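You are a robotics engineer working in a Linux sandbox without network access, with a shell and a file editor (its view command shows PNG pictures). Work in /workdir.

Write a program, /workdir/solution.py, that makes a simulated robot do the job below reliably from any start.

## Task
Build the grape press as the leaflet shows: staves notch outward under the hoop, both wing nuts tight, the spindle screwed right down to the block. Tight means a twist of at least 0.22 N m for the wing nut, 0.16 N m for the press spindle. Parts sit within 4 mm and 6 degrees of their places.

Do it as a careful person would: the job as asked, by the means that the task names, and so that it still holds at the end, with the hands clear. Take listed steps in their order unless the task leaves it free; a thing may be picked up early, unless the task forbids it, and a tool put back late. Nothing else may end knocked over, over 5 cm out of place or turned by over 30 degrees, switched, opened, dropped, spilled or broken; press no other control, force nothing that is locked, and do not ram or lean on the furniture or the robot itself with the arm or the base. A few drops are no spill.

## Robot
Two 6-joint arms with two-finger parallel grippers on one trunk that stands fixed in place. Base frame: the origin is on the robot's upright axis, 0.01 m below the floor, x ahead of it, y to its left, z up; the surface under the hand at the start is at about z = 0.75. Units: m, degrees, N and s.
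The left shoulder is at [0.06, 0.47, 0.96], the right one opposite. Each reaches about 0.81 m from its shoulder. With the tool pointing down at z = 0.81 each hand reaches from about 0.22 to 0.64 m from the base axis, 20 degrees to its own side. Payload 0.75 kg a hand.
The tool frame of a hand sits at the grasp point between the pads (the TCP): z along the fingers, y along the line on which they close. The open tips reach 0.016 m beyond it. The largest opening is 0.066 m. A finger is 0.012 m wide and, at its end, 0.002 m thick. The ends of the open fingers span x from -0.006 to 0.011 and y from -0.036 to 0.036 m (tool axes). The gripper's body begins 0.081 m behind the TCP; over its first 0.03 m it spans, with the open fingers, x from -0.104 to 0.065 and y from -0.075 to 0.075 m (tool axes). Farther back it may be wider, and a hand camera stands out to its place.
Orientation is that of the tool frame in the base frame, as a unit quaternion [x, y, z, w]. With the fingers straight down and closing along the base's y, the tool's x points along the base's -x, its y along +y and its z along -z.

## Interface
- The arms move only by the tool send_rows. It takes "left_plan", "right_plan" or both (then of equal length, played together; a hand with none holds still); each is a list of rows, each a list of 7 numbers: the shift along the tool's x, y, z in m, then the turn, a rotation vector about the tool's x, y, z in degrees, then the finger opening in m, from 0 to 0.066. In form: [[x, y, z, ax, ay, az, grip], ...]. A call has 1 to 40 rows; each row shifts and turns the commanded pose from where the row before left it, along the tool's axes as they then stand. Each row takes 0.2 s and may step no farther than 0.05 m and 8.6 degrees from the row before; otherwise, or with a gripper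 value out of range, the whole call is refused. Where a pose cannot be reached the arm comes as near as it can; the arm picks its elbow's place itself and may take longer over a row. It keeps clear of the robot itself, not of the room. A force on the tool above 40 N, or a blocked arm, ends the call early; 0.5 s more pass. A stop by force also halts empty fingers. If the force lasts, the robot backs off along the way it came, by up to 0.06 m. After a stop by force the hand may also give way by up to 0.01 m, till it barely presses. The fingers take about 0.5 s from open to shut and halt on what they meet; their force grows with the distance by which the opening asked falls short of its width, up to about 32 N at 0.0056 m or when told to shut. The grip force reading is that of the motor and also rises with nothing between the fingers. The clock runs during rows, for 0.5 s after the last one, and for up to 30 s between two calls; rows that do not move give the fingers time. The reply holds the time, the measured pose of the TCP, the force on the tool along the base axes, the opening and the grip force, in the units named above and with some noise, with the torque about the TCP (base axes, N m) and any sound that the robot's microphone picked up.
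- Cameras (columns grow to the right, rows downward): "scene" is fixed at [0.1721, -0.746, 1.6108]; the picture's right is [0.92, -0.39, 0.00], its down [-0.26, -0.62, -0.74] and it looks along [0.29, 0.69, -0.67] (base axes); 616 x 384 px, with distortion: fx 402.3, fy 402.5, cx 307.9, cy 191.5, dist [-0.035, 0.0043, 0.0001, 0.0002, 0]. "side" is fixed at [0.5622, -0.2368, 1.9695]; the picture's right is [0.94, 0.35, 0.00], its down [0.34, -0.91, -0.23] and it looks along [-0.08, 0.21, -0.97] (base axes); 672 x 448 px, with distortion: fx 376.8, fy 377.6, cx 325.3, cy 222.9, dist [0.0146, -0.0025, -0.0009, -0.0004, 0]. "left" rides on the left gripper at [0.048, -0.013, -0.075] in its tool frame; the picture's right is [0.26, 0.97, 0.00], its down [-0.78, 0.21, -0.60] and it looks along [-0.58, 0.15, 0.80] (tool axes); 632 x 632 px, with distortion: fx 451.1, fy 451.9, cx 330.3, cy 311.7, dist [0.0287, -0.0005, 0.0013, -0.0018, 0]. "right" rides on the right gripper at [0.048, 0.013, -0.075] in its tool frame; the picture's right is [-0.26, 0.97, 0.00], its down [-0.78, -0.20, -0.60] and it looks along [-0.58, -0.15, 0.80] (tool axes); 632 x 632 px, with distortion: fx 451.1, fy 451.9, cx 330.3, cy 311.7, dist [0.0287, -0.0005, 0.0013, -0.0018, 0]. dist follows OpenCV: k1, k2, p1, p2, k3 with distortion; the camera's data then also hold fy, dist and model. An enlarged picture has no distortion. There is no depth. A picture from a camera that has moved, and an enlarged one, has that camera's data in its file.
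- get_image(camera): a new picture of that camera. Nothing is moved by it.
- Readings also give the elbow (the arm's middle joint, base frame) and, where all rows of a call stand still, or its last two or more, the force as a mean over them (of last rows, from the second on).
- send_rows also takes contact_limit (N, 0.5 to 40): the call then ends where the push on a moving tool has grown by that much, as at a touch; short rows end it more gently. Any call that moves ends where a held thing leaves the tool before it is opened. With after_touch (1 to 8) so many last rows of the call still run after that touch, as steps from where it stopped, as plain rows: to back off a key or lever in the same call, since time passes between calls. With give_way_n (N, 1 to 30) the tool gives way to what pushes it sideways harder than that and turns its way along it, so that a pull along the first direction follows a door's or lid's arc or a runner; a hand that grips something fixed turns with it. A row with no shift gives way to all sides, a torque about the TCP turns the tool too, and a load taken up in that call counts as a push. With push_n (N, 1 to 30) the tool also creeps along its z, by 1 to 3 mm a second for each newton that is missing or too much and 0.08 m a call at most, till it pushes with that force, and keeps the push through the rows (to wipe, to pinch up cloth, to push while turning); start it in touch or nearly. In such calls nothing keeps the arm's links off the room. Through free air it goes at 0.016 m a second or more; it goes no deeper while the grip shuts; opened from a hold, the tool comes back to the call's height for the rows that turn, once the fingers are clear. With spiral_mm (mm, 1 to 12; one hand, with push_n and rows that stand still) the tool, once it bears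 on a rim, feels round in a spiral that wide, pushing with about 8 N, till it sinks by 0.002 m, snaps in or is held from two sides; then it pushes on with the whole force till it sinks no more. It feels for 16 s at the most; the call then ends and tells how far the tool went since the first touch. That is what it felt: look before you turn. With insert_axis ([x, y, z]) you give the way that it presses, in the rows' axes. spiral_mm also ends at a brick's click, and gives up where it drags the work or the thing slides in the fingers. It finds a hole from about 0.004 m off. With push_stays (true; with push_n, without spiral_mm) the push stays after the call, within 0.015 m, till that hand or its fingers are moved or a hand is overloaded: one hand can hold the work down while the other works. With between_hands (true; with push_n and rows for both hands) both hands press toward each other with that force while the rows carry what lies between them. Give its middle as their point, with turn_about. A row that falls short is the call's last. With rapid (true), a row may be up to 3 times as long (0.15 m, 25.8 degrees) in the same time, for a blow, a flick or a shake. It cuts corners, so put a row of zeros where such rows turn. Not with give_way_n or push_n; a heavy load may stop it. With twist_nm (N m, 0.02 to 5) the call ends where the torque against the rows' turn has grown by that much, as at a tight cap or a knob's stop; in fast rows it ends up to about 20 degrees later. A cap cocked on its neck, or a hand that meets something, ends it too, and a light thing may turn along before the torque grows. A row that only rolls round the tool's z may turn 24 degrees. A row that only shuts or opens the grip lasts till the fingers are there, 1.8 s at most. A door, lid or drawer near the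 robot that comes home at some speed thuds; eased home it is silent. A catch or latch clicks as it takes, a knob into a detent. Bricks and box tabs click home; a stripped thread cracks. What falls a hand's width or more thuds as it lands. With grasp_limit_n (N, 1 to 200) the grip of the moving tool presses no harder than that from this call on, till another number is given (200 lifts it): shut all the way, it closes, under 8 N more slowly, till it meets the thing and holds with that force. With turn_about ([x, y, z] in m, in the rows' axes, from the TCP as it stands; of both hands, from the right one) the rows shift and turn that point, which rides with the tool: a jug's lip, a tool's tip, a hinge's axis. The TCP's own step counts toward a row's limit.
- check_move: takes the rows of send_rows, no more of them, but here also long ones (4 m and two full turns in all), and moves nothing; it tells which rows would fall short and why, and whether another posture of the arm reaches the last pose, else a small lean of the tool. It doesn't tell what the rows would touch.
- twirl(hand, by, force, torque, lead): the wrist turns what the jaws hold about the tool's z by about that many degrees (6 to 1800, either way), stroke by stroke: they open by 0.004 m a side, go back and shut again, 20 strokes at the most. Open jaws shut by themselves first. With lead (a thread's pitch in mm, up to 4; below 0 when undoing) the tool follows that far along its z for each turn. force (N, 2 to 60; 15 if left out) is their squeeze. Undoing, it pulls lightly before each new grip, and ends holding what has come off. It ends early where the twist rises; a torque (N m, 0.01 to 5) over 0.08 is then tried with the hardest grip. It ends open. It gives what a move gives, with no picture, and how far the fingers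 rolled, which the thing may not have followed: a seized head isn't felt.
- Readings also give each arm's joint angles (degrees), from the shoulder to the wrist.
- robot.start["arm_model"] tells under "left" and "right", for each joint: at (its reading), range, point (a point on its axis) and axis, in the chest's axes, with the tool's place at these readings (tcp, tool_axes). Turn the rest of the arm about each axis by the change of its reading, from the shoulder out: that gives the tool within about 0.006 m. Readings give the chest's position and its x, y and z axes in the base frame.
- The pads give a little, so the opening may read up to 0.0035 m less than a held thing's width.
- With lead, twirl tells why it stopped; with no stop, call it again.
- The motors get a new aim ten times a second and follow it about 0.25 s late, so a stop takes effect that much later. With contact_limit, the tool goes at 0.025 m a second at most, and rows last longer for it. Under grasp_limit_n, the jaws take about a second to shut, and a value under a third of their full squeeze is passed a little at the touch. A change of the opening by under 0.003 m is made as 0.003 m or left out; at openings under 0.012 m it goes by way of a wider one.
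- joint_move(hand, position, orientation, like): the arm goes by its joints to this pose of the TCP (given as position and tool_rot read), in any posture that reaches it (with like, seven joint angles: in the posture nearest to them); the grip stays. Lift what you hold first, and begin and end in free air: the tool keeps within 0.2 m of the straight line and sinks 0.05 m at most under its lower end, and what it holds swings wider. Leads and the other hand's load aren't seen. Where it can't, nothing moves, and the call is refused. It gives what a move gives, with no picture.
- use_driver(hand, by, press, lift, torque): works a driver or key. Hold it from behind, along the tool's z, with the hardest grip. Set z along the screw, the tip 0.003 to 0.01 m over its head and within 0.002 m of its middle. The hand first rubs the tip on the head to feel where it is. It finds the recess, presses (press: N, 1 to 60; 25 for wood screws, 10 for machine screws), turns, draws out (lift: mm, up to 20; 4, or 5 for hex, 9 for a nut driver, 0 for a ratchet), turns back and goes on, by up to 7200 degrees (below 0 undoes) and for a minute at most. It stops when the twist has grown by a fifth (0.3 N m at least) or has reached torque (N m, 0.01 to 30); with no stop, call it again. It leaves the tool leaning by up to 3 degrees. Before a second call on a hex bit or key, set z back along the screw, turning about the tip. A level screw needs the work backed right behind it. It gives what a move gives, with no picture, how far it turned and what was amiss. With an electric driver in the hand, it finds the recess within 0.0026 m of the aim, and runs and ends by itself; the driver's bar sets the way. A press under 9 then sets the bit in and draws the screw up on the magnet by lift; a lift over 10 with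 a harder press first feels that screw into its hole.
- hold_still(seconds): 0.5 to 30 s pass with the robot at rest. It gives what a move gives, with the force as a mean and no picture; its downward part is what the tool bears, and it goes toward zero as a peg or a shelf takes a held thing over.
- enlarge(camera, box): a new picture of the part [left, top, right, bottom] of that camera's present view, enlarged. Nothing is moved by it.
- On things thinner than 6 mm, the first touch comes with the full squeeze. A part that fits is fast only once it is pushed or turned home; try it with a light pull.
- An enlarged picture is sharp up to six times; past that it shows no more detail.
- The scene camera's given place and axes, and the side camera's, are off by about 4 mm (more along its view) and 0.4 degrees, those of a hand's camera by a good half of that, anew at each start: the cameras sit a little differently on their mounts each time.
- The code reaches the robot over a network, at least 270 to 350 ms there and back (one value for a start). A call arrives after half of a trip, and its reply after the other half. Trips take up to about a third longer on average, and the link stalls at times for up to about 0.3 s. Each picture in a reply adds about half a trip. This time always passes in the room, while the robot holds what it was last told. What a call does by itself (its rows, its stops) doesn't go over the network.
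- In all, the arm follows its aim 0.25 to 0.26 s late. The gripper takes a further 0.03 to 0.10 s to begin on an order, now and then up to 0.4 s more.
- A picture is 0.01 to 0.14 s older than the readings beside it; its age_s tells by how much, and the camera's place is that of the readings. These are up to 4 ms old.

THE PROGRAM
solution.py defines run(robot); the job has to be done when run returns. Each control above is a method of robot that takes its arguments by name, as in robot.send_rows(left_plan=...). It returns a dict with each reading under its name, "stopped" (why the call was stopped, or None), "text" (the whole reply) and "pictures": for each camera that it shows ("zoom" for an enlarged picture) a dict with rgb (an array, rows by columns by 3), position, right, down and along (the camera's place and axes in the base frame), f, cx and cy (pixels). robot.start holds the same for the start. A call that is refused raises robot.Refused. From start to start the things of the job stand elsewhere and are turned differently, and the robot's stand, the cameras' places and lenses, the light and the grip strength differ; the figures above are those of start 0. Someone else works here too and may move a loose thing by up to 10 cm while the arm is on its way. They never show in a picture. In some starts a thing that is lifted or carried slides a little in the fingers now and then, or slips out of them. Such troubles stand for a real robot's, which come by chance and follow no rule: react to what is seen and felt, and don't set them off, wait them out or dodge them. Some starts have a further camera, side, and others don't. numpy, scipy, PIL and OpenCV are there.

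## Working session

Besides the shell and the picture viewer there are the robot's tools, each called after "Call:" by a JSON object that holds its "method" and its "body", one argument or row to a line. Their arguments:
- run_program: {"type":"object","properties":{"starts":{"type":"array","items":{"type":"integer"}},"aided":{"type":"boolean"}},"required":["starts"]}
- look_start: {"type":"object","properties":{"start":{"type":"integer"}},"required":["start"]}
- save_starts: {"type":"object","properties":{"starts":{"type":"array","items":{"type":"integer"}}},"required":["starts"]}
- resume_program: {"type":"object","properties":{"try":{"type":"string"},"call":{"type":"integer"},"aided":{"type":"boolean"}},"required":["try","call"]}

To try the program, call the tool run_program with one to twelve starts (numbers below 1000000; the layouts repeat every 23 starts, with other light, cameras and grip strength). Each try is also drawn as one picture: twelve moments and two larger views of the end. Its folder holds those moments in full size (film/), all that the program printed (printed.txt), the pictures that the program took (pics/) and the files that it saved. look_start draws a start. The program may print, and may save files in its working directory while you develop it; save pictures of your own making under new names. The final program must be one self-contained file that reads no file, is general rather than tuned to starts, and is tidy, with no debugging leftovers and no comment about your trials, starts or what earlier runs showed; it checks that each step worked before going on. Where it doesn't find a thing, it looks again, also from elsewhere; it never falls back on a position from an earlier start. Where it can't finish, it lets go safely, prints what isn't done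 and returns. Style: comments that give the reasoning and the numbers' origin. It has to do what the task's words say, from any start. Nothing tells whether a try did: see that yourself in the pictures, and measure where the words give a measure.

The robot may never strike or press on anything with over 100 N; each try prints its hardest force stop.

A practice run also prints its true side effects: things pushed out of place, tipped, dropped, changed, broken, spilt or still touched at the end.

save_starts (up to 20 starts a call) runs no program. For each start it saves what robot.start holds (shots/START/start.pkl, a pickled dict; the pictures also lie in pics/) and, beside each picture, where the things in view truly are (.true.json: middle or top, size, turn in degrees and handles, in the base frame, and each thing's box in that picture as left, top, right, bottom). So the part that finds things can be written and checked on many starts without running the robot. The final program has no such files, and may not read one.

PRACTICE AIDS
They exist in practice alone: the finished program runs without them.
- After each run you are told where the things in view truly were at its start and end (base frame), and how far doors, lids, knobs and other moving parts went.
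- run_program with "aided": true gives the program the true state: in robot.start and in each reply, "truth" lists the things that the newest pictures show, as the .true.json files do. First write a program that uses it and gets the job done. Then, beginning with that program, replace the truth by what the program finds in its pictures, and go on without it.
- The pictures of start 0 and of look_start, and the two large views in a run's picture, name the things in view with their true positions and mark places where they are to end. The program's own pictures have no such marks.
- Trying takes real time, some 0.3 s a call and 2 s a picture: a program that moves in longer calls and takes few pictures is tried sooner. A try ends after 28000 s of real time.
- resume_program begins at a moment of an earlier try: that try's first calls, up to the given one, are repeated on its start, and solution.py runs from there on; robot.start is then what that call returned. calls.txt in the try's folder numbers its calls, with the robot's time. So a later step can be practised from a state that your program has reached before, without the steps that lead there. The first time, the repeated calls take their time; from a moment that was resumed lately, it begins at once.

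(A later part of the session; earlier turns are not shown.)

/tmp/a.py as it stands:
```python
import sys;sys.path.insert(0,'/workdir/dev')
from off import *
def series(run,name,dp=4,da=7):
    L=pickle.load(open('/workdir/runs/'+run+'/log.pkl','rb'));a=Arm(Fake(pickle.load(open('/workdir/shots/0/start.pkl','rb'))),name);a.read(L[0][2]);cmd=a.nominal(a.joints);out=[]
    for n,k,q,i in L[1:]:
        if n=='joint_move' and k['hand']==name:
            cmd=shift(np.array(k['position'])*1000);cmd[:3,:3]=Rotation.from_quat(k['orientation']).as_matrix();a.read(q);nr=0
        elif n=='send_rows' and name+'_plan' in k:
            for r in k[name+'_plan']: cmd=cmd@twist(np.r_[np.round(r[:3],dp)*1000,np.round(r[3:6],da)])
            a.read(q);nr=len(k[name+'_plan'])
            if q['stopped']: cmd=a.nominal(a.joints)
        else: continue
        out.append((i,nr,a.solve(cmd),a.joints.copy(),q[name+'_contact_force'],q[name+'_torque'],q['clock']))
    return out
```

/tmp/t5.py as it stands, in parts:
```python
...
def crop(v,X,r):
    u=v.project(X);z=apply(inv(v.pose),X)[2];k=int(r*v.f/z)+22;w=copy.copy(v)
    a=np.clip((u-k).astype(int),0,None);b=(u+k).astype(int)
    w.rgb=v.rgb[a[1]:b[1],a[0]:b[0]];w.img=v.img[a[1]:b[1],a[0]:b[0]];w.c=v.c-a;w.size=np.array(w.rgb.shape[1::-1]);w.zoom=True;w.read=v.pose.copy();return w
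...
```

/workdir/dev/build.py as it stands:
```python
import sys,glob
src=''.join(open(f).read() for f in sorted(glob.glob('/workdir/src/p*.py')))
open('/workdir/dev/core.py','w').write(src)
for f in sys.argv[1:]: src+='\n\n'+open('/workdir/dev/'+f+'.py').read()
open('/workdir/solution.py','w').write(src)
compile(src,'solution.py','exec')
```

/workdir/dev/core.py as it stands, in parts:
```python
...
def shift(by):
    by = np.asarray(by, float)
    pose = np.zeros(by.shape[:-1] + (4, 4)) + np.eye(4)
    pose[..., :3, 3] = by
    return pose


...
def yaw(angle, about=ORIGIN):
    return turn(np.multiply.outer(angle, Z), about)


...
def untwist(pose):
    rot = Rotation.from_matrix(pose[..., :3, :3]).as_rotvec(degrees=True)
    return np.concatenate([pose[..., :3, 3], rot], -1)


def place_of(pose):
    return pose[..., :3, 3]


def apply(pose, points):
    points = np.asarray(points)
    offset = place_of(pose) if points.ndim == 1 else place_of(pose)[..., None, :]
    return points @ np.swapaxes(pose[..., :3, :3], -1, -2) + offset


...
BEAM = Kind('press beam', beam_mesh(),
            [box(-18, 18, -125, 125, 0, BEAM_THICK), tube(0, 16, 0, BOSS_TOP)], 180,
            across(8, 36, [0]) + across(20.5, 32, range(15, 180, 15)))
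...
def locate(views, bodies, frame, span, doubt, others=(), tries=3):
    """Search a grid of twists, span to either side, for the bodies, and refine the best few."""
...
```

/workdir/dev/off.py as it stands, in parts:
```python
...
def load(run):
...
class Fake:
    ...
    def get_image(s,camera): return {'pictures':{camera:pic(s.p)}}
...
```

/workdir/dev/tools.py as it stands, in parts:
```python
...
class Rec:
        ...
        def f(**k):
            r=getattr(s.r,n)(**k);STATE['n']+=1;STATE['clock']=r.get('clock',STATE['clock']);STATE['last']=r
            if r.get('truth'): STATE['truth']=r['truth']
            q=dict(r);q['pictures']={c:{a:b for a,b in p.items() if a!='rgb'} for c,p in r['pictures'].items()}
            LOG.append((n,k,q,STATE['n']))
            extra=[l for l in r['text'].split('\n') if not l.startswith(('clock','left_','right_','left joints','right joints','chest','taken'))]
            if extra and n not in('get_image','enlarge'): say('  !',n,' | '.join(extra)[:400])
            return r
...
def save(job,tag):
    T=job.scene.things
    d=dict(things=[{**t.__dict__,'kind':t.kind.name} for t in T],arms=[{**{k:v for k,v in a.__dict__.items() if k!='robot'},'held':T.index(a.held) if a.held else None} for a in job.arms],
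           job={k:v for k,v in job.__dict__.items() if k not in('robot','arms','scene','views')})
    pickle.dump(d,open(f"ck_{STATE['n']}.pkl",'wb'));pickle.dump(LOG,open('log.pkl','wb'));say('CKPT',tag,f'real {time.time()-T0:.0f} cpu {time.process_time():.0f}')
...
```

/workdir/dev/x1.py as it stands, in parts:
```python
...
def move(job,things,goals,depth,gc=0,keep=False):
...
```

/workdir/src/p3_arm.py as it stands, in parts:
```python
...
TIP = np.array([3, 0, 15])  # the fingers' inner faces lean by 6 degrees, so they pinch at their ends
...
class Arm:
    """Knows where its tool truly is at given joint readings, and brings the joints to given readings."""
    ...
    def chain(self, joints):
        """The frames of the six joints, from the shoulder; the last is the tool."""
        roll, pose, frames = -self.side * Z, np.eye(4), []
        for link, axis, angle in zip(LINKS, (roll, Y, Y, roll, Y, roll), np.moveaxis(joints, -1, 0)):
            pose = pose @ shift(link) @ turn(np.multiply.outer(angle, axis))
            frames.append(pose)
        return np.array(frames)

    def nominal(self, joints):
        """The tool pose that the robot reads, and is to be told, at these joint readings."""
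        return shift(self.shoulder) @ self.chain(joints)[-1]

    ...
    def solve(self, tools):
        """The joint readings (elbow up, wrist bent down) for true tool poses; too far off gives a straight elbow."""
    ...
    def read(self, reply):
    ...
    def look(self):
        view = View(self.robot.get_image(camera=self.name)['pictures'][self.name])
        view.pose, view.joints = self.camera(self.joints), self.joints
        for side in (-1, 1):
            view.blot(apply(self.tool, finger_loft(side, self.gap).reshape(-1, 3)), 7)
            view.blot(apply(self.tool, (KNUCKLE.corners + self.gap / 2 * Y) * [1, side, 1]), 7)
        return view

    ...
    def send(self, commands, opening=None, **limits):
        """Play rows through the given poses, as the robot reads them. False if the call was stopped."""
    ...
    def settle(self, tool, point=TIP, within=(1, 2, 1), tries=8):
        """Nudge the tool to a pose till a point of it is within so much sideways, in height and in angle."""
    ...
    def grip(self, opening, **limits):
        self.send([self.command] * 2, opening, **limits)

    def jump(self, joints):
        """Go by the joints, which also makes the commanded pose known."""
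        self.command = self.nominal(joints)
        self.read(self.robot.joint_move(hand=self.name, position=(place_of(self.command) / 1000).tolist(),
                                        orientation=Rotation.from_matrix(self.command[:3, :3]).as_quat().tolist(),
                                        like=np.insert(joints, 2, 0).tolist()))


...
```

View /tmp/m.png

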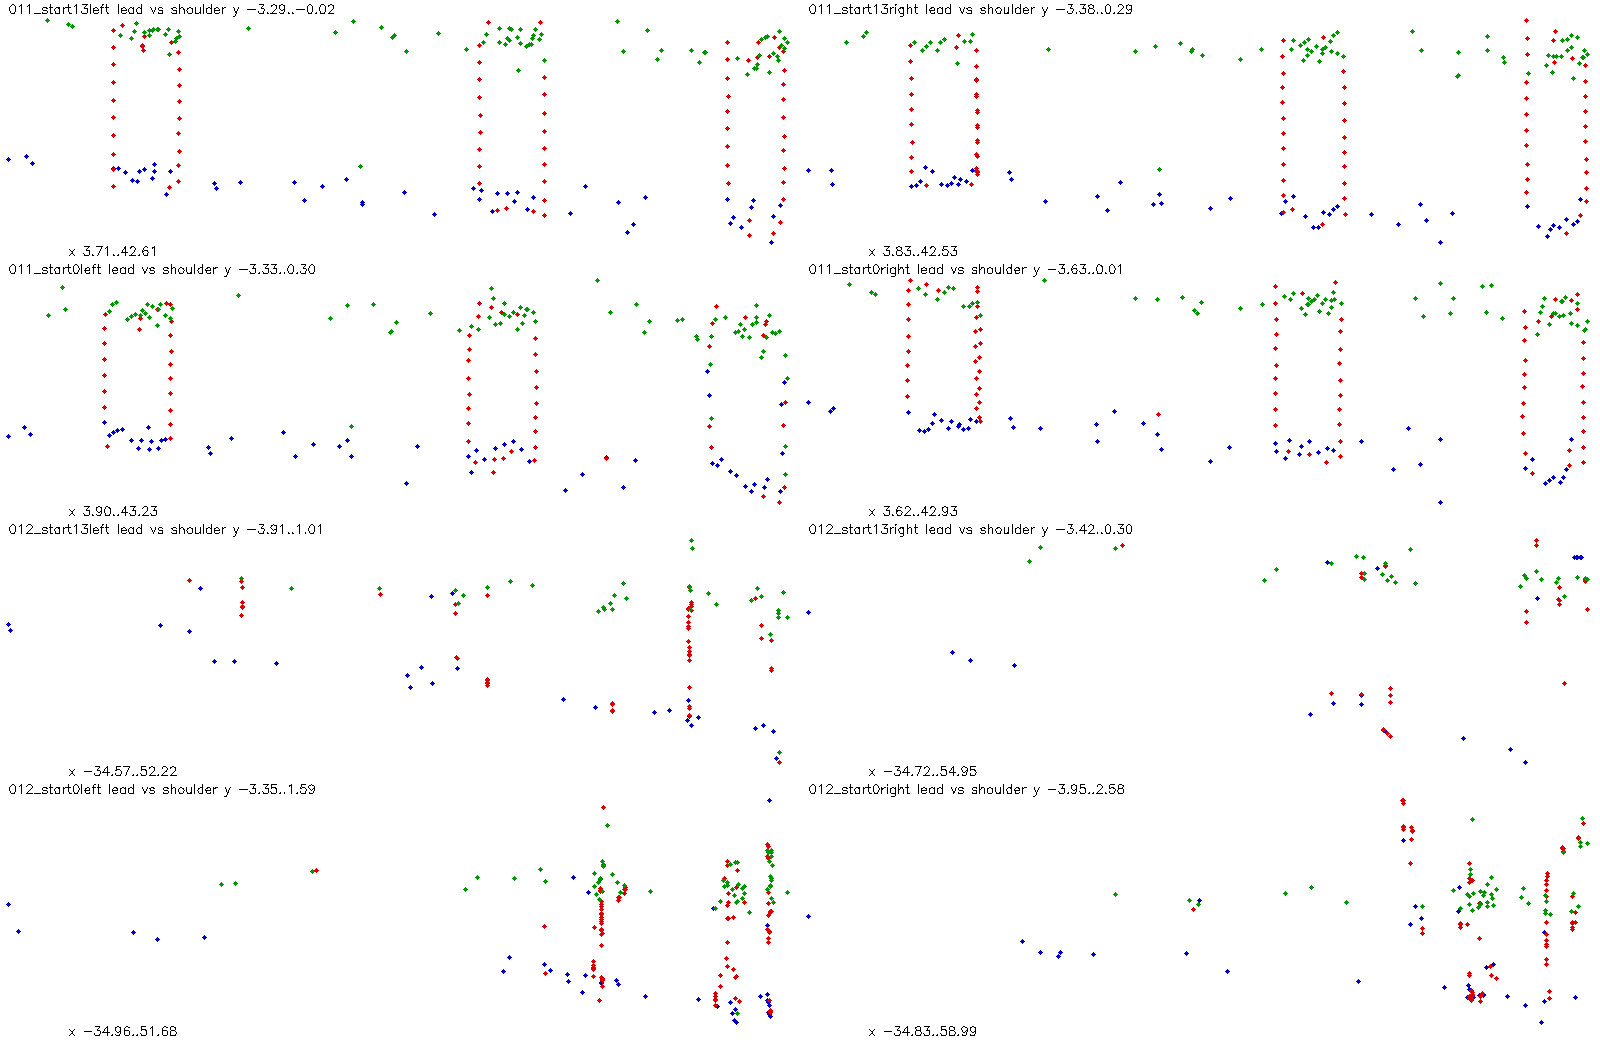

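```bash
cd /workdir && rm -f /tmp/m.png; python3 - <<'E'
from PIL import Image
im=Image.open('runs/015_start13/film.png');print(im.size);w,h=im.size
im.crop((0,int(h*.55),w,h)).save('/tmp/m.png')
E
```

```text
(1280, 1000)
```

View /tmp/m.png

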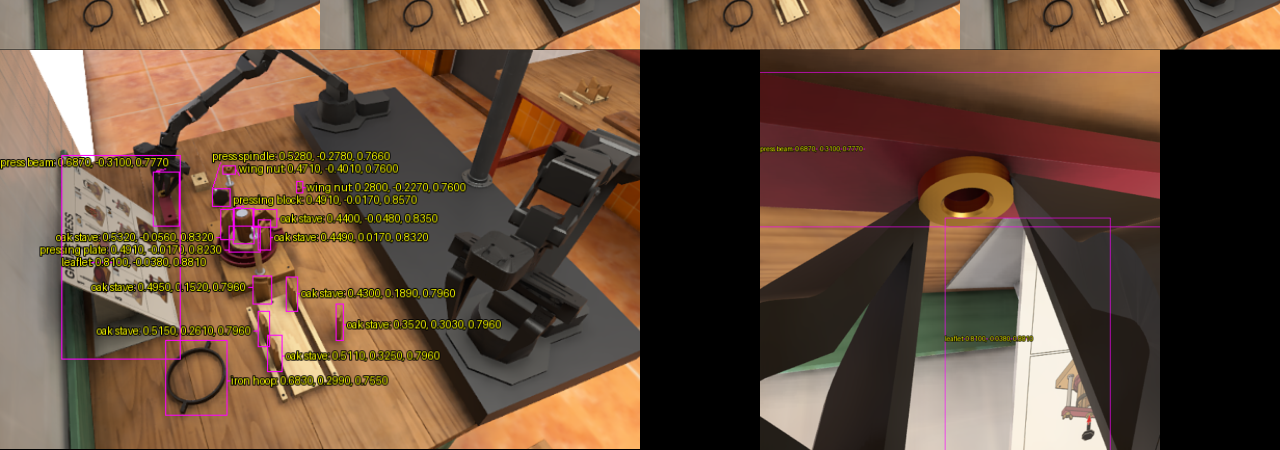

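```bash
cd /workdir && cat > dev/x2.py <<'E'
@guarded
def run(robot):
    np.set_printoptions(precision=2)
    robot.start=dict(robot.start,pictures=robot.get_image(camera='right')['pictures']);a=Arm(robot,'right')
    a.opening=0;a.command=a.nominal(a.joints+[-0.02,-0.87,-0.32,0.14,-0.02,-0.14]);c0=a.command
    def mv(d,rows=1):
        c=a.solve(a.command);cs=a.nominal(c+np.arange(1,rows+1)[:,None]*np.array(d));ok=a.send([*cs,cs[-1]]);r=STATE['last']
        print(d[1:3],rows,int(ok),(a.solve(a.command)-a.joints)[[1,2,4]],a.joints[[1,2]],np.round(r['right_contact_force'])[::2])
    a.grip(45)
    for i in range(8): mv([0,-.8,0,0,0,0])
    a.send([c0]*3);mv([0,.4,0,0,0,0]);a.grip(0);print(a.gap)
    mv([0,-2,-.4,0,0,0])
    for i in range(14): mv([0,-.8,-.05,0,0,0])
E
python3 dev/build.py tools x2
```

```text
(no output)
```

Call:
{"method": "resume_program", "body": {
  "try": "012_start13",
  "call": 295
}}

```text
start 13: the program ran to its end; ended at 512 s after 28 calls; force stops 2, the hardest at 40 N; side effects: bpress beam is still touched; picture: runs/016_start13/film.png
truly, at the start (base frame, m): oak stave middle [0.308, 0.388, 0.796], turned 118.0 degrees; oak stave middle [0.421, 0.319, 0.796], turned -176.0 degrees; oak stave middle [0.352, 0.303, 0.796], turned 153.0 degrees; oak stave middle [0.43, 0.189, 0.796], turned -176.0 degrees; oak stave middle [0.524, 0.436, 0.796], turned 28.0 degrees; oak stave middle [0.511, 0.325, 0.796], turned -176.0 degrees; oak stave middle [0.515, 0.261, 0.796], turned -176.0 degrees; oak stave middle [0.495, 0.152, 0.796], turned 70.0 degrees; iron hoop middle [0.683, 0.299, 0.755], turned -29.0 degrees; pressing plate middle [0.397, -0.207, 0.769], turned -27.0 degrees; pressing block middle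 [0.639, -0.106, 0.791], turned 154.0 degrees; press beam middle [0.688, -0.31, 0.759], turned -86.0 degrees; wing nut middle [0.28, -0.227, 0.76], turned -108.0 degrees; wing nut middle [0.471, -0.401, 0.76], turned -1.0 degrees; press spindle middle [0.537, -0.277, 0.766], turned -91.0 degrees
truly, at the end (base frame, m): oak stave middle [0.449, 0.017, 0.832], turned 139.0 degrees; oak stave middle [0.44, -0.048, 0.835], turned -129.0 degrees; oak stave middle [0.352, 0.303, 0.796], turned 153.0 degrees; oak stave middle [0.43, 0.189, 0.796], turned -176.0 degrees; oak stave middle [0.532, -0.056, 0.832], turned -41.0 degrees; oak stave middle [0.511, 0.325, 0.796], turned -176.0 degrees; oak stave middle [0.515, 0.261, 0.796], turned -176.0 degrees; oak stave middle [0.495, 0.152, 0.796], turned 70.0 degrees; iron hoop middle [0.683, 0.299, 0.755], turned -29.0 degrees; pressing plate middle [0.491, -0.017, 0.823], turned 3.0 degrees; pressing block middle [0.491, -0.017, 0.857], turned 157.0 degrees; press beam middle [0.694, -0.308, 0.775], turned -86.0 degrees; wing nut middle [0.28, -0.227, 0.76], turned -108.0 degrees; wing nut middle [0.471, -0.401, 0.76], turned -1.0 degrees; press spindle middle [0.528, -0.278, 0.766], turned -148.0 degrees; leaflet middle [0.81, -0.038, 0.881], turned -87.0 degrees
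[-0.8, 0] 1 1 [-1.67 -0.31 -0.3 ] [54.92 60.27] [-10.  -2.]
[-0.8, 0] 1 1 [-2.46 -0.34 -0.1 ] [54.92 60.28] [ 3. -5.]
[-0.8, 0] 1 1 [-3.25 -0.32 -0.17] [54.91 60.26] [10. -9.]
[-0.8, 0] 1 1 [-3.08 -0.37 -0.08] [53.95 60.29] [16. -9.]
[-0.8, 0] 1 1 [-3.25 -0.37 -0.17] [53.32 60.29] [ 6. -8.]
[-0.8, 0] 1 1 [-3.   -0.43  0.09] [52.28 60.33] [27. -7.]
[-0.8, 0] 1 1 [-2.92 -0.49  0.05] [51.41 60.38] [24. -7.]
[-0.8, 0] 1 1 [-3.15 -0.59  0.17] [50.84 60.47] [14. -9.]
[0.4, 0] 1 1 [ 0.15 -1.44  0.5 ] [54.32 61.37] [-7.  5.]
30.8
[-2, -0.4] 1 1 [-1.92 -1.65  0.17] [54.38 61.19] [-13.  -5.]
[-0.8, -0.05] 1 1 [-2.72 -1.45  0.09] [54.38 60.96] [-8. -8.]
[-0.8, -0.05] 1 1 [-3.53 -1.02 -0.14] [54.37 60.5 ] [ -3. -11.]
[-0.8, -0.05] 1 1 [-4.02 -0.85 -0.41] [54.05 60.29] [ 10. -13.]
[-0.8, -0.05] 1 1 [-4.69 -0.78 -0.22] [53.91 60.18] [ 19. -16.]
[-0.8, -0.05] 1 1 [-5.52 -0.43 -0.42] [53.93 59.8 ] [ 11. -19.]
[-0.8, -0.05] 1 1 [-6.29 -0.4  -0.54] [53.89 59.71] [ 18. -22.]
[-0.8, -0.05] 1 0 [ 0. -0.  0.] [53.87 59.71] [ 2. -2.]
[-0.8, -0.05] 1 1 [-0.82 -0.02 -0.27] [53.9  59.68] [-6. -4.]
[-0.8, -0.05] 1 1 [-1.63 -0.06 -0.27] [53.9  59.68] [14. -8.]
[-0.8, -0.05] 1 1 [-2.42 -0.22  0.11] [53.89 59.79] [ 23. -11.]
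[-0.8, -0.05] 1 1 [-3.16 -0.28 -0.1 ] [53.83 59.81] [ 21. -15.]
[-0.8, -0.05] 1 1 [-3.99  0.02 -0.6 ] [53.85 59.47] [  9. -19.]
[-0.8, -0.05] 1 0 [-0. -0.  0.] [53.82 59.49] [ 2. -1.]
[-0.8, -0.05] 1 1 [-0.8  -0.07 -0.2 ] [53.83 59.49] [ 3. -4.]
```

```bash
cd /workdir && cat > dev/x2.py <<'E'
@guarded
def run(robot):
    np.set_printoptions(precision=2)
    robot.start=dict(robot.start,pictures=robot.get_image(camera='right')['pictures']);a=Arm(robot,'right')
    a.opening=0;a.command=a.nominal(a.joints+[-0.02,-0.87,-0.32,0.14,-0.02,-0.14]);q0=a.joints.copy()
    def go(name,qs):
        cs=a.nominal(np.array(qs));ok=a.send([*cs,cs[-1]]);r=STATE['last']
        print(name,int(ok),str(a.stopped)[11:18],(a.solve(a.command)-a.joints)[[1,2,4]],a.joints[[1,2]],np.round(r['right_contact_force'])[::2],a.gap)
        if not ok: a.jump(a.joints+[0,-1.5,-.3,0,-.3,0])
    E=np.eye(6)
    for name,d,n,dith in(('.3',.3,20,0*E[0]),('.6',.6,10,0*E[0]),('.15',.15,36,0*E[0]),('.3 elbow',.3,20,.4*E[2]),('.3 waist',.3,20,1*E[0]),('.3 pitch',.3,20,1*E[4]),('.3 shoulder',.3,20,.6*E[1]),('.6',.6,10,0*E[0]),('1',1,6,0*E[0])):
        c=a.joints+[0,-3,-.5,0,-.3,0]
        go(name,[c-E[1]*d*k+dith*(-1)**k for k in range(n+1)])
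        go('   on',[a.joints+[0,-3,-.5,0,-.3,0]-E[1]*d*k+dith*(-1)**k for k in range(n+1)])
        t=q0+[0,-.3,-.3,0,-.2,0];a.send(a.nominal(np.linspace(a.joints+t-q0,t,12)))
E
python3 dev/build.py tools x2
```

```text
(no output)
```

Call:
{"method": "resume_program", "body": {
  "try": "012_start13",
  "call": 295
}}

```text
start 13: the program ran to its end; ended at 593 s after 29 calls; force stops 0; side effects: bpress beam is still touched; picture: runs/017_start13/film.png
truly, at the start (base frame, m): oak stave middle [0.308, 0.388, 0.796], turned 118.0 degrees; oak stave middle [0.421, 0.319, 0.796], turned -176.0 degrees; oak stave middle [0.352, 0.303, 0.796], turned 153.0 degrees; oak stave middle [0.43, 0.189, 0.796], turned -176.0 degrees; oak stave middle [0.524, 0.436, 0.796], turned 28.0 degrees; oak stave middle [0.511, 0.325, 0.796], turned -176.0 degrees; oak stave middle [0.515, 0.261, 0.796], turned -176.0 degrees; oak stave middle [0.495, 0.152, 0.796], turned 70.0 degrees; iron hoop middle [0.683, 0.299, 0.755], turned -29.0 degrees; pressing plate middle [0.397, -0.207, 0.769], turned -27.0 degrees; pressing block middle [0.639, -0.106, 0.791], turned 154.0 degrees; press beam middle [0.688, -0.31, 0.759], turned -86.0 degrees; wing nut middle [0.28, -0.227, 0.76], turned -108.0 degrees; wing nut middle [0.471, -0.401, 0.76], turned -1.0 degrees; press spindle middle [0.537, -0.277, 0.766], turned -91.0 degrees
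truly, at the end (base frame, m): oak stave middle [0.449, 0.017, 0.832], turned 139.0 degrees; oak stave middle [0.44, -0.048, 0.835], turned -129.0 degrees; oak stave middle [0.352, 0.303, 0.796], turned 153.0 degrees; oak stave middle [0.43, 0.189, 0.796], turned -176.0 degrees; oak stave middle [0.532, -0.056, 0.832], turned -41.0 degrees; oak stave middle [0.511, 0.325, 0.796], turned -176.0 degrees; oak stave middle [0.515, 0.261, 0.796], turned -176.0 degrees; oak stave middle [0.495, 0.152, 0.796], turned 70.0 degrees; iron hoop middle [0.683, 0.299, 0.755], turned -29.0 degrees; pressing plate middle [0.491, -0.017, 0.823], turned 3.0 degrees; pressing block middle [0.491, -0.017, 0.857], turned 157.0 degrees; press beam middle [0.692, -0.311, 0.759], turned -86.0 degrees; wing nut middle [0.28, -0.227, 0.76], turned -108.0 degrees; wing nut middle [0.471, -0.401, 0.76], turned -1.0 degrees; press spindle middle [0.528, -0.278, 0.766], turned -148.0 degrees; leaflet middle [0.81, -0.038, 0.881], turned -87.0 degrees
.3 0 row 12  [ 0. -0.  0.] [51.71 60.08] [-8.  1.] 0.0
   on 1  [-3.12 -0.27 -0.19] [45.81 59.89] [20. -6.] 0.0
.6 1  [-3.4  -0.17 -0.59] [49.14 59.88] [13. -7.] 0.0
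   on 1  [-3.1  -0.32 -0.42] [43.24 59.7 ] [18. -5.] 0.0
.15 1  [-3.04 -0.32 -0.02] [49.55 59.82] [27. -6.] 0.0
   on 1  [-3.34 -0.12 -0.67] [44.48 59.45] [ 2. -8.] 0.0
.3 elbow 1  [-3.07 -0.21  0.1 ] [48.9 60.1] [20. -6.] 0.0
   on 1  [-3.38  0.26 -0.35] [43.28 59.74] [22. -4.] 0.0
.3 waist 1  [-3.06 -0.21 -0.31] [48.89 59.79] [26. -5.] 0.0
   on 1  [-3.36 -0.12 -0.31] [43.25 59.42] [ 7. -6.] 0.0
.3 pitch 1  [-3.16 -0.3  -0.28] [49.14 59.7 ] [-1. -8.] 0.0
   on 1  [-2.99 -0.53  0.4 ] [43.14 59.71] [20. -4.] 0.0
.3 shoulder 1  [-2.56 -0.44 -0.1 ] [48.82 60.42] [ 8. -5.] 0.0
   on 1  [-2.59 -0.47 -0.21] [43.   60.41] [ 5. -4.] 0.0
.6 1  [-3.17 -0.31 -0.28] [48.72 60.39] [18. -5.] 0.0
   on 1  [-3.36  0.01 -0.77] [43.08 59.87] [ 4. -8.] 0.0
1 1  [-3.19 -0.32 -0.28] [49.01 59.9 ] [17. -6.] 0.0
   on 1  [-3.19 -0.26 -0.31] [43.18 59.69] [16. -5.] 0.0
```

```bash
cd /workdir && python3 - <<'E'
s=open('dev/x2.py').read()
s=s.replace("        t=q0+[0,-.3,-.3,0,-.2,0];a.send(a.nominal(np.linspace(a.joints+t-q0,t,12)))\n","""        if a.gap<20: a.grip(50)
        t=q0+[0,-.3,-.3,0,-.2,0];a.send(a.nominal(np.linspace(a.joints+t-q0,t,12)));a.grip(46)
        v=a.look();f=locate([v],[(BEAM.mesh,B)],B,[15,15,0,0,0,10],[15,15,.5,.3,.3,10]);B=f.move@B;T=B@G;a.settle(T,within=(1,1,1));q0=a.solve(T);a.grip(0)
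""").replace("    E=np.eye(6)\n","""    E=np.eye(6);d=pickle.load(open('/workdir/runs/012_start13/ck_281.pkl','rb'))['arms'][1];a.faults=d['faults'];a.mount=d['mount']
    B=shift([686.9,-315.4,745])@yaw(4.);f=locate([a.look()],[(BEAM.mesh,B)],B,[5,5,3,0,0,5],[5,5,3,1,1,5]);B=f.move@B;G=inv(B)@a.tool;print(f.support,apply(G,TIP))
""").replace("(('.3',.3,20,0*E[0]),","(('.3',.3,20,0*E[0]),('.3',.3,20,0*E[0]),")
open('dev/x2.py','w').write(s)
E
python3 dev/build.py tools x2
```

```text
(no output)
```

Call:
{"method": "resume_program", "body": {
  "try": "012_start13",
  "call": 295
}}

```text
start 13: the program ran to its end; ended at 652 s after 72 calls; force stops 5, the hardest at 40 N; side effects: bpress beam is still touched; picture: runs/018_start13/film.png
truly, at the start (base frame, m): oak stave middle [0.308, 0.388, 0.796], turned 118.0 degrees; oak stave middle [0.421, 0.319, 0.796], turned -176.0 degrees; oak stave middle [0.352, 0.303, 0.796], turned 153.0 degrees; oak stave middle [0.43, 0.189, 0.796], turned -176.0 degrees; oak stave middle [0.524, 0.436, 0.796], turned 28.0 degrees; oak stave middle [0.511, 0.325, 0.796], turned -176.0 degrees; oak stave middle [0.515, 0.261, 0.796], turned -176.0 degrees; oak stave middle [0.495, 0.152, 0.796], turned 70.0 degrees; iron hoop middle [0.683, 0.299, 0.755], turned -29.0 degrees; pressing plate middle [0.397, -0.207, 0.769], turned -27.0 degrees; pressing block middle [0.639, -0.106, 0.791], turned 154.0 degrees; press beam middle [0.688, -0.31, 0.759], turned -86.0 degrees; wing nut middle [0.28, -0.227, 0.76], turned -108.0 degrees; wing nut middle [0.471, -0.401, 0.76], turned -1.0 degrees; press spindle middle [0.537, -0.277, 0.766], turned -91.0 degrees
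truly, at the end (base frame, m): oak stave middle [0.449, 0.017, 0.832], turned 139.0 degrees; oak stave middle [0.44, -0.048, 0.835], turned -129.0 degrees; oak stave middle [0.352, 0.303, 0.796], turned 153.0 degrees; oak stave middle [0.43, 0.189, 0.796], turned -176.0 degrees; oak stave middle [0.532, -0.056, 0.832], turned -41.0 degrees; oak stave middle [0.511, 0.325, 0.796], turned -176.0 degrees; oak stave middle [0.515, 0.261, 0.796], turned -176.0 degrees; oak stave middle [0.495, 0.152, 0.796], turned 70.0 degrees; iron hoop middle [0.683, 0.299, 0.755], turned -29.0 degrees; pressing plate middle [0.491, -0.017, 0.823], turned 3.0 degrees; pressing block middle [0.491, -0.017, 0.857], turned 157.0 degrees; press beam middle [0.68, -0.317, 0.76], turned -86.0 degrees; wing nut middle [0.28, -0.227, 0.76], turned -108.0 degrees; wing nut middle [0.471, -0.401, 0.76], turned -1.0 degrees; press spindle middle [0.528, -0.278, 0.766], turned -148.0 degrees; leaflet middle [0.81, -0.038, 0.881], turned -87.0 degrees
0.7867117 [ 0.36 -0.13 21.08]
.3 1  [-3.52 -2.77  1.5 ] [50.27 60.19] [  6. -14.] 30.8
   on 0 row 19  [ 0.74 -2.24  1.9 ] [48.89 60.24] [ 1. -1.] 30.8
.3 0 row 20  [ 0.64 -2.12  1.88] [52.9 60. ] [-2. -0.] 30.8
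   on 1  [-3.33 -2.88  1.11] [48.11 59.95] [  4. -14.] 30.8
.6 1  [-3.31 -2.64  1.09] [49.83 60.8 ] [  1. -13.] 30.8
   on 0 row 9 ( [ 0.71 -2.19  1.86] [48.98 60.87] [ 3. -1.] 30.8
.15 1  [-3.4  -2.72  1.46] [50.61 60.5 ] [ 18. -12.] 30.8
   on 1  [-3.28 -2.77  1.51] [46.38 60.35] [ 22. -10.] 30.8
.3 elbow 1  [-3.16 -2.73  1.68] [49.31 61.79] [ 29. -11.] 30.8
   on 1  [-3.21 -2.46  1.56] [44.4  61.79] [ 20. -10.] 30.8
.3 waist 1  [-3.15 -3.14  1.66] [49.13 61.72] [ 12. -14.] 30.8
   on 1  [-3.22 -3.1   1.49] [44.26 61.9 ] [ 12. -11.] 30.8
.3 pitch 1  [-3.16 -2.78  2.24] [48.86 62.4 ] [ 27. -11.] 30.8
   on 1  [-2.9  -3.19  2.16] [43.65 62.72] [ 24. -10.] 30.8
.3 shoulder 0 row 22  [ 0.59 -2.01  1.79] [50.   63.02] [-3. -0.] 30.8
   on 0 row 16  [ 0.59 -2.    1.79] [49.41 63.47] [ 5. -1.] 30.8
.6 1  [-3.3  -2.52  1.31] [48.28 63.59] [ 16. -12.] 30.8
   on 1  [-3.16 -2.82  1.3 ] [43.29 63.61] [ 14. -11.] 30.8
1 1  [-3.12 -2.6   1.59] [47.83 64.31] [28. -9.] 30.8
   on 1  [-3.26 -2.86  1.48] [42.92 64.42] [  9. -12.] 30.8
```

```bash
cd /workdir && cat > /tmp/f.py <<'E'
import sys;sys.path.insert(0,'/tmp')
from a import *
st=pickle.load(open('/workdir/shots/0/start.pkl','rb'))
A=[];
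for run,mx in(('011_start13',999),('011_start0',999),('011_start9',999),('011_start22',999),('012_start13',280),('012_start0',365),('013_start0',999),('013_start13',999)):
  for h in('left','right'):
    a=Arm(Fake(st),h);o=[x for x in series(run,h,4,2)[2:] if x[0]<mx]
    if len(o)<20: continue
    C=np.array([x[2] for x in o]);J=np.array([x[3] for x in o]);d=np.diff(J,axis=0,prepend=J[:1]);F=a.chain(J);u=F[0][:,:3,0]
    r=np.array([(place_of(F[k])*u).sum(1)/1000 for k in(2,4,5)]).T
    A.append(np.c_[d,C-J,np.ones(len(r)),r,np.full(len(r),len(A))])
A=np.concatenate(A)
for j in(1,2,4):
  for s in(-1,1):
    m=(s*A[:,j]>.15)&(A[:,7]<.4);X_=A[m,12:16];y=A[m,6+j];w=np.ones(len(y))
    for _ in range(5): p=np.linalg.lstsq(X_*w[:,None],y*w,rcond=None)[0];e=y-X_@p;w=1/np.sqrt(1+(e/.3)**2)
    print(j,s,m.sum(),p,'sd',e.std().round(2),np.array([np.median(e[A[m,16]==k]) for k in range(int(A[-1,16])+1)]))
for j in(0,3,5):
  print(j,[ (np.median(A[s*A[:,j]>.15,6+j]).round(2),A[s*A[:,j]>.15,6+j].std().round(2)) for s in(-1,1)])
L,P=load('012_start13');E=[]
for h in('left','right'):
  L[0][2]['pictures']=pickle.load(open('/workdir/shots/13/start.pkl','rb'))['pictures'];a=Arm(Fake(L[0][2]),h)
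  for p in P:
    if p['cam']==h and not p['zoom']:
        a.read(p['state']);q=shift(np.array(p['position'])*1000);q[:3,:3]=Rotation.from_matrix(np.c_[p['right'],p['down'],p['along']]).as_matrix();E.append(untwist(inv(a.nominal(a.joints))@q@inv(a.mount)))
print(np.std(E,0),np.abs(E).max(0),p['position'],p['right'],[k for k in L[p['call']][2]])
E
OMP_NUM_THREADS=1 python3 /tmp/f.py
```

```text
1 -1 558 [ 0.37  1.69 -5.8  -1.  ] sd 0.36 [ 0.09 -0.05  0.14  0.04 -0.07 -0.07 -0.04 -0.07  0.04 -0.14  0.08 -0.05  0.11  0.01]
1 1 838 [ 0.15 -1.55  0.47 -0.65] sd 0.24 [-0.04  0.1  -0.08 -0.09  0.01  0.04  0.02  0.01  0.03  0.04 -0.   -0.09 -0.07  0.08]
2 -1 551 [-0.75  2.71 -0.28 -0.38] sd 0.42 [ 0.1  -0.    0.07  0.13 -0.06 -0.15  0.02  0.04 -0.07 -0.01  0.04  0.08 -0.08 -0.21]
2 1 743 [ 0.9   0.86 -0.6  -1.67] sd 0.38 [-0.03 -0.05 -0.1  -0.06 -0.01  0.06 -0.01 -0.08  0.08  0.01  0.08  0.32 -0.02 -0.09]
4 -1 855 [-0.48 -0.04  1.41 -0.7 ] sd 0.3 [ 0.03  0.01  0.12 -0.02  0.04  0.03 -0.03  0.02 -0.02 -0.09 -0.02 -0.05 -0.   -0.05]
4 1 721 [ 0.32 -0.05  1.45 -1.84] sd 0.29 [-0.01 -0.04 -0.01 -0.04 -0.06 -0.04  0.03 -0.01  0.07 -0.08  0.   -0.04  0.05  0.01]
0 [(np.float64(-0.13), np.float64(0.11)), (np.float64(0.12), np.float64(0.13))]
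3 [(np.float64(-0.04), np.float64(0.28)), (np.float64(0.05), np.float64(0.28))]
5 [(np.float64(0.03), np.float64(0.28)), (np.float64(0.04), np.float64(0.29))]
[0.22 0.21 0.21 0.06 0.06 0.06] [0.79 0.57 0.74 0.2  0.18 0.13] [ 0.61 -0.35  0.83] [-0.27  0.94  0.2 ] ['stopped', 'text', 'taken', 'truth', 'pictures']
```

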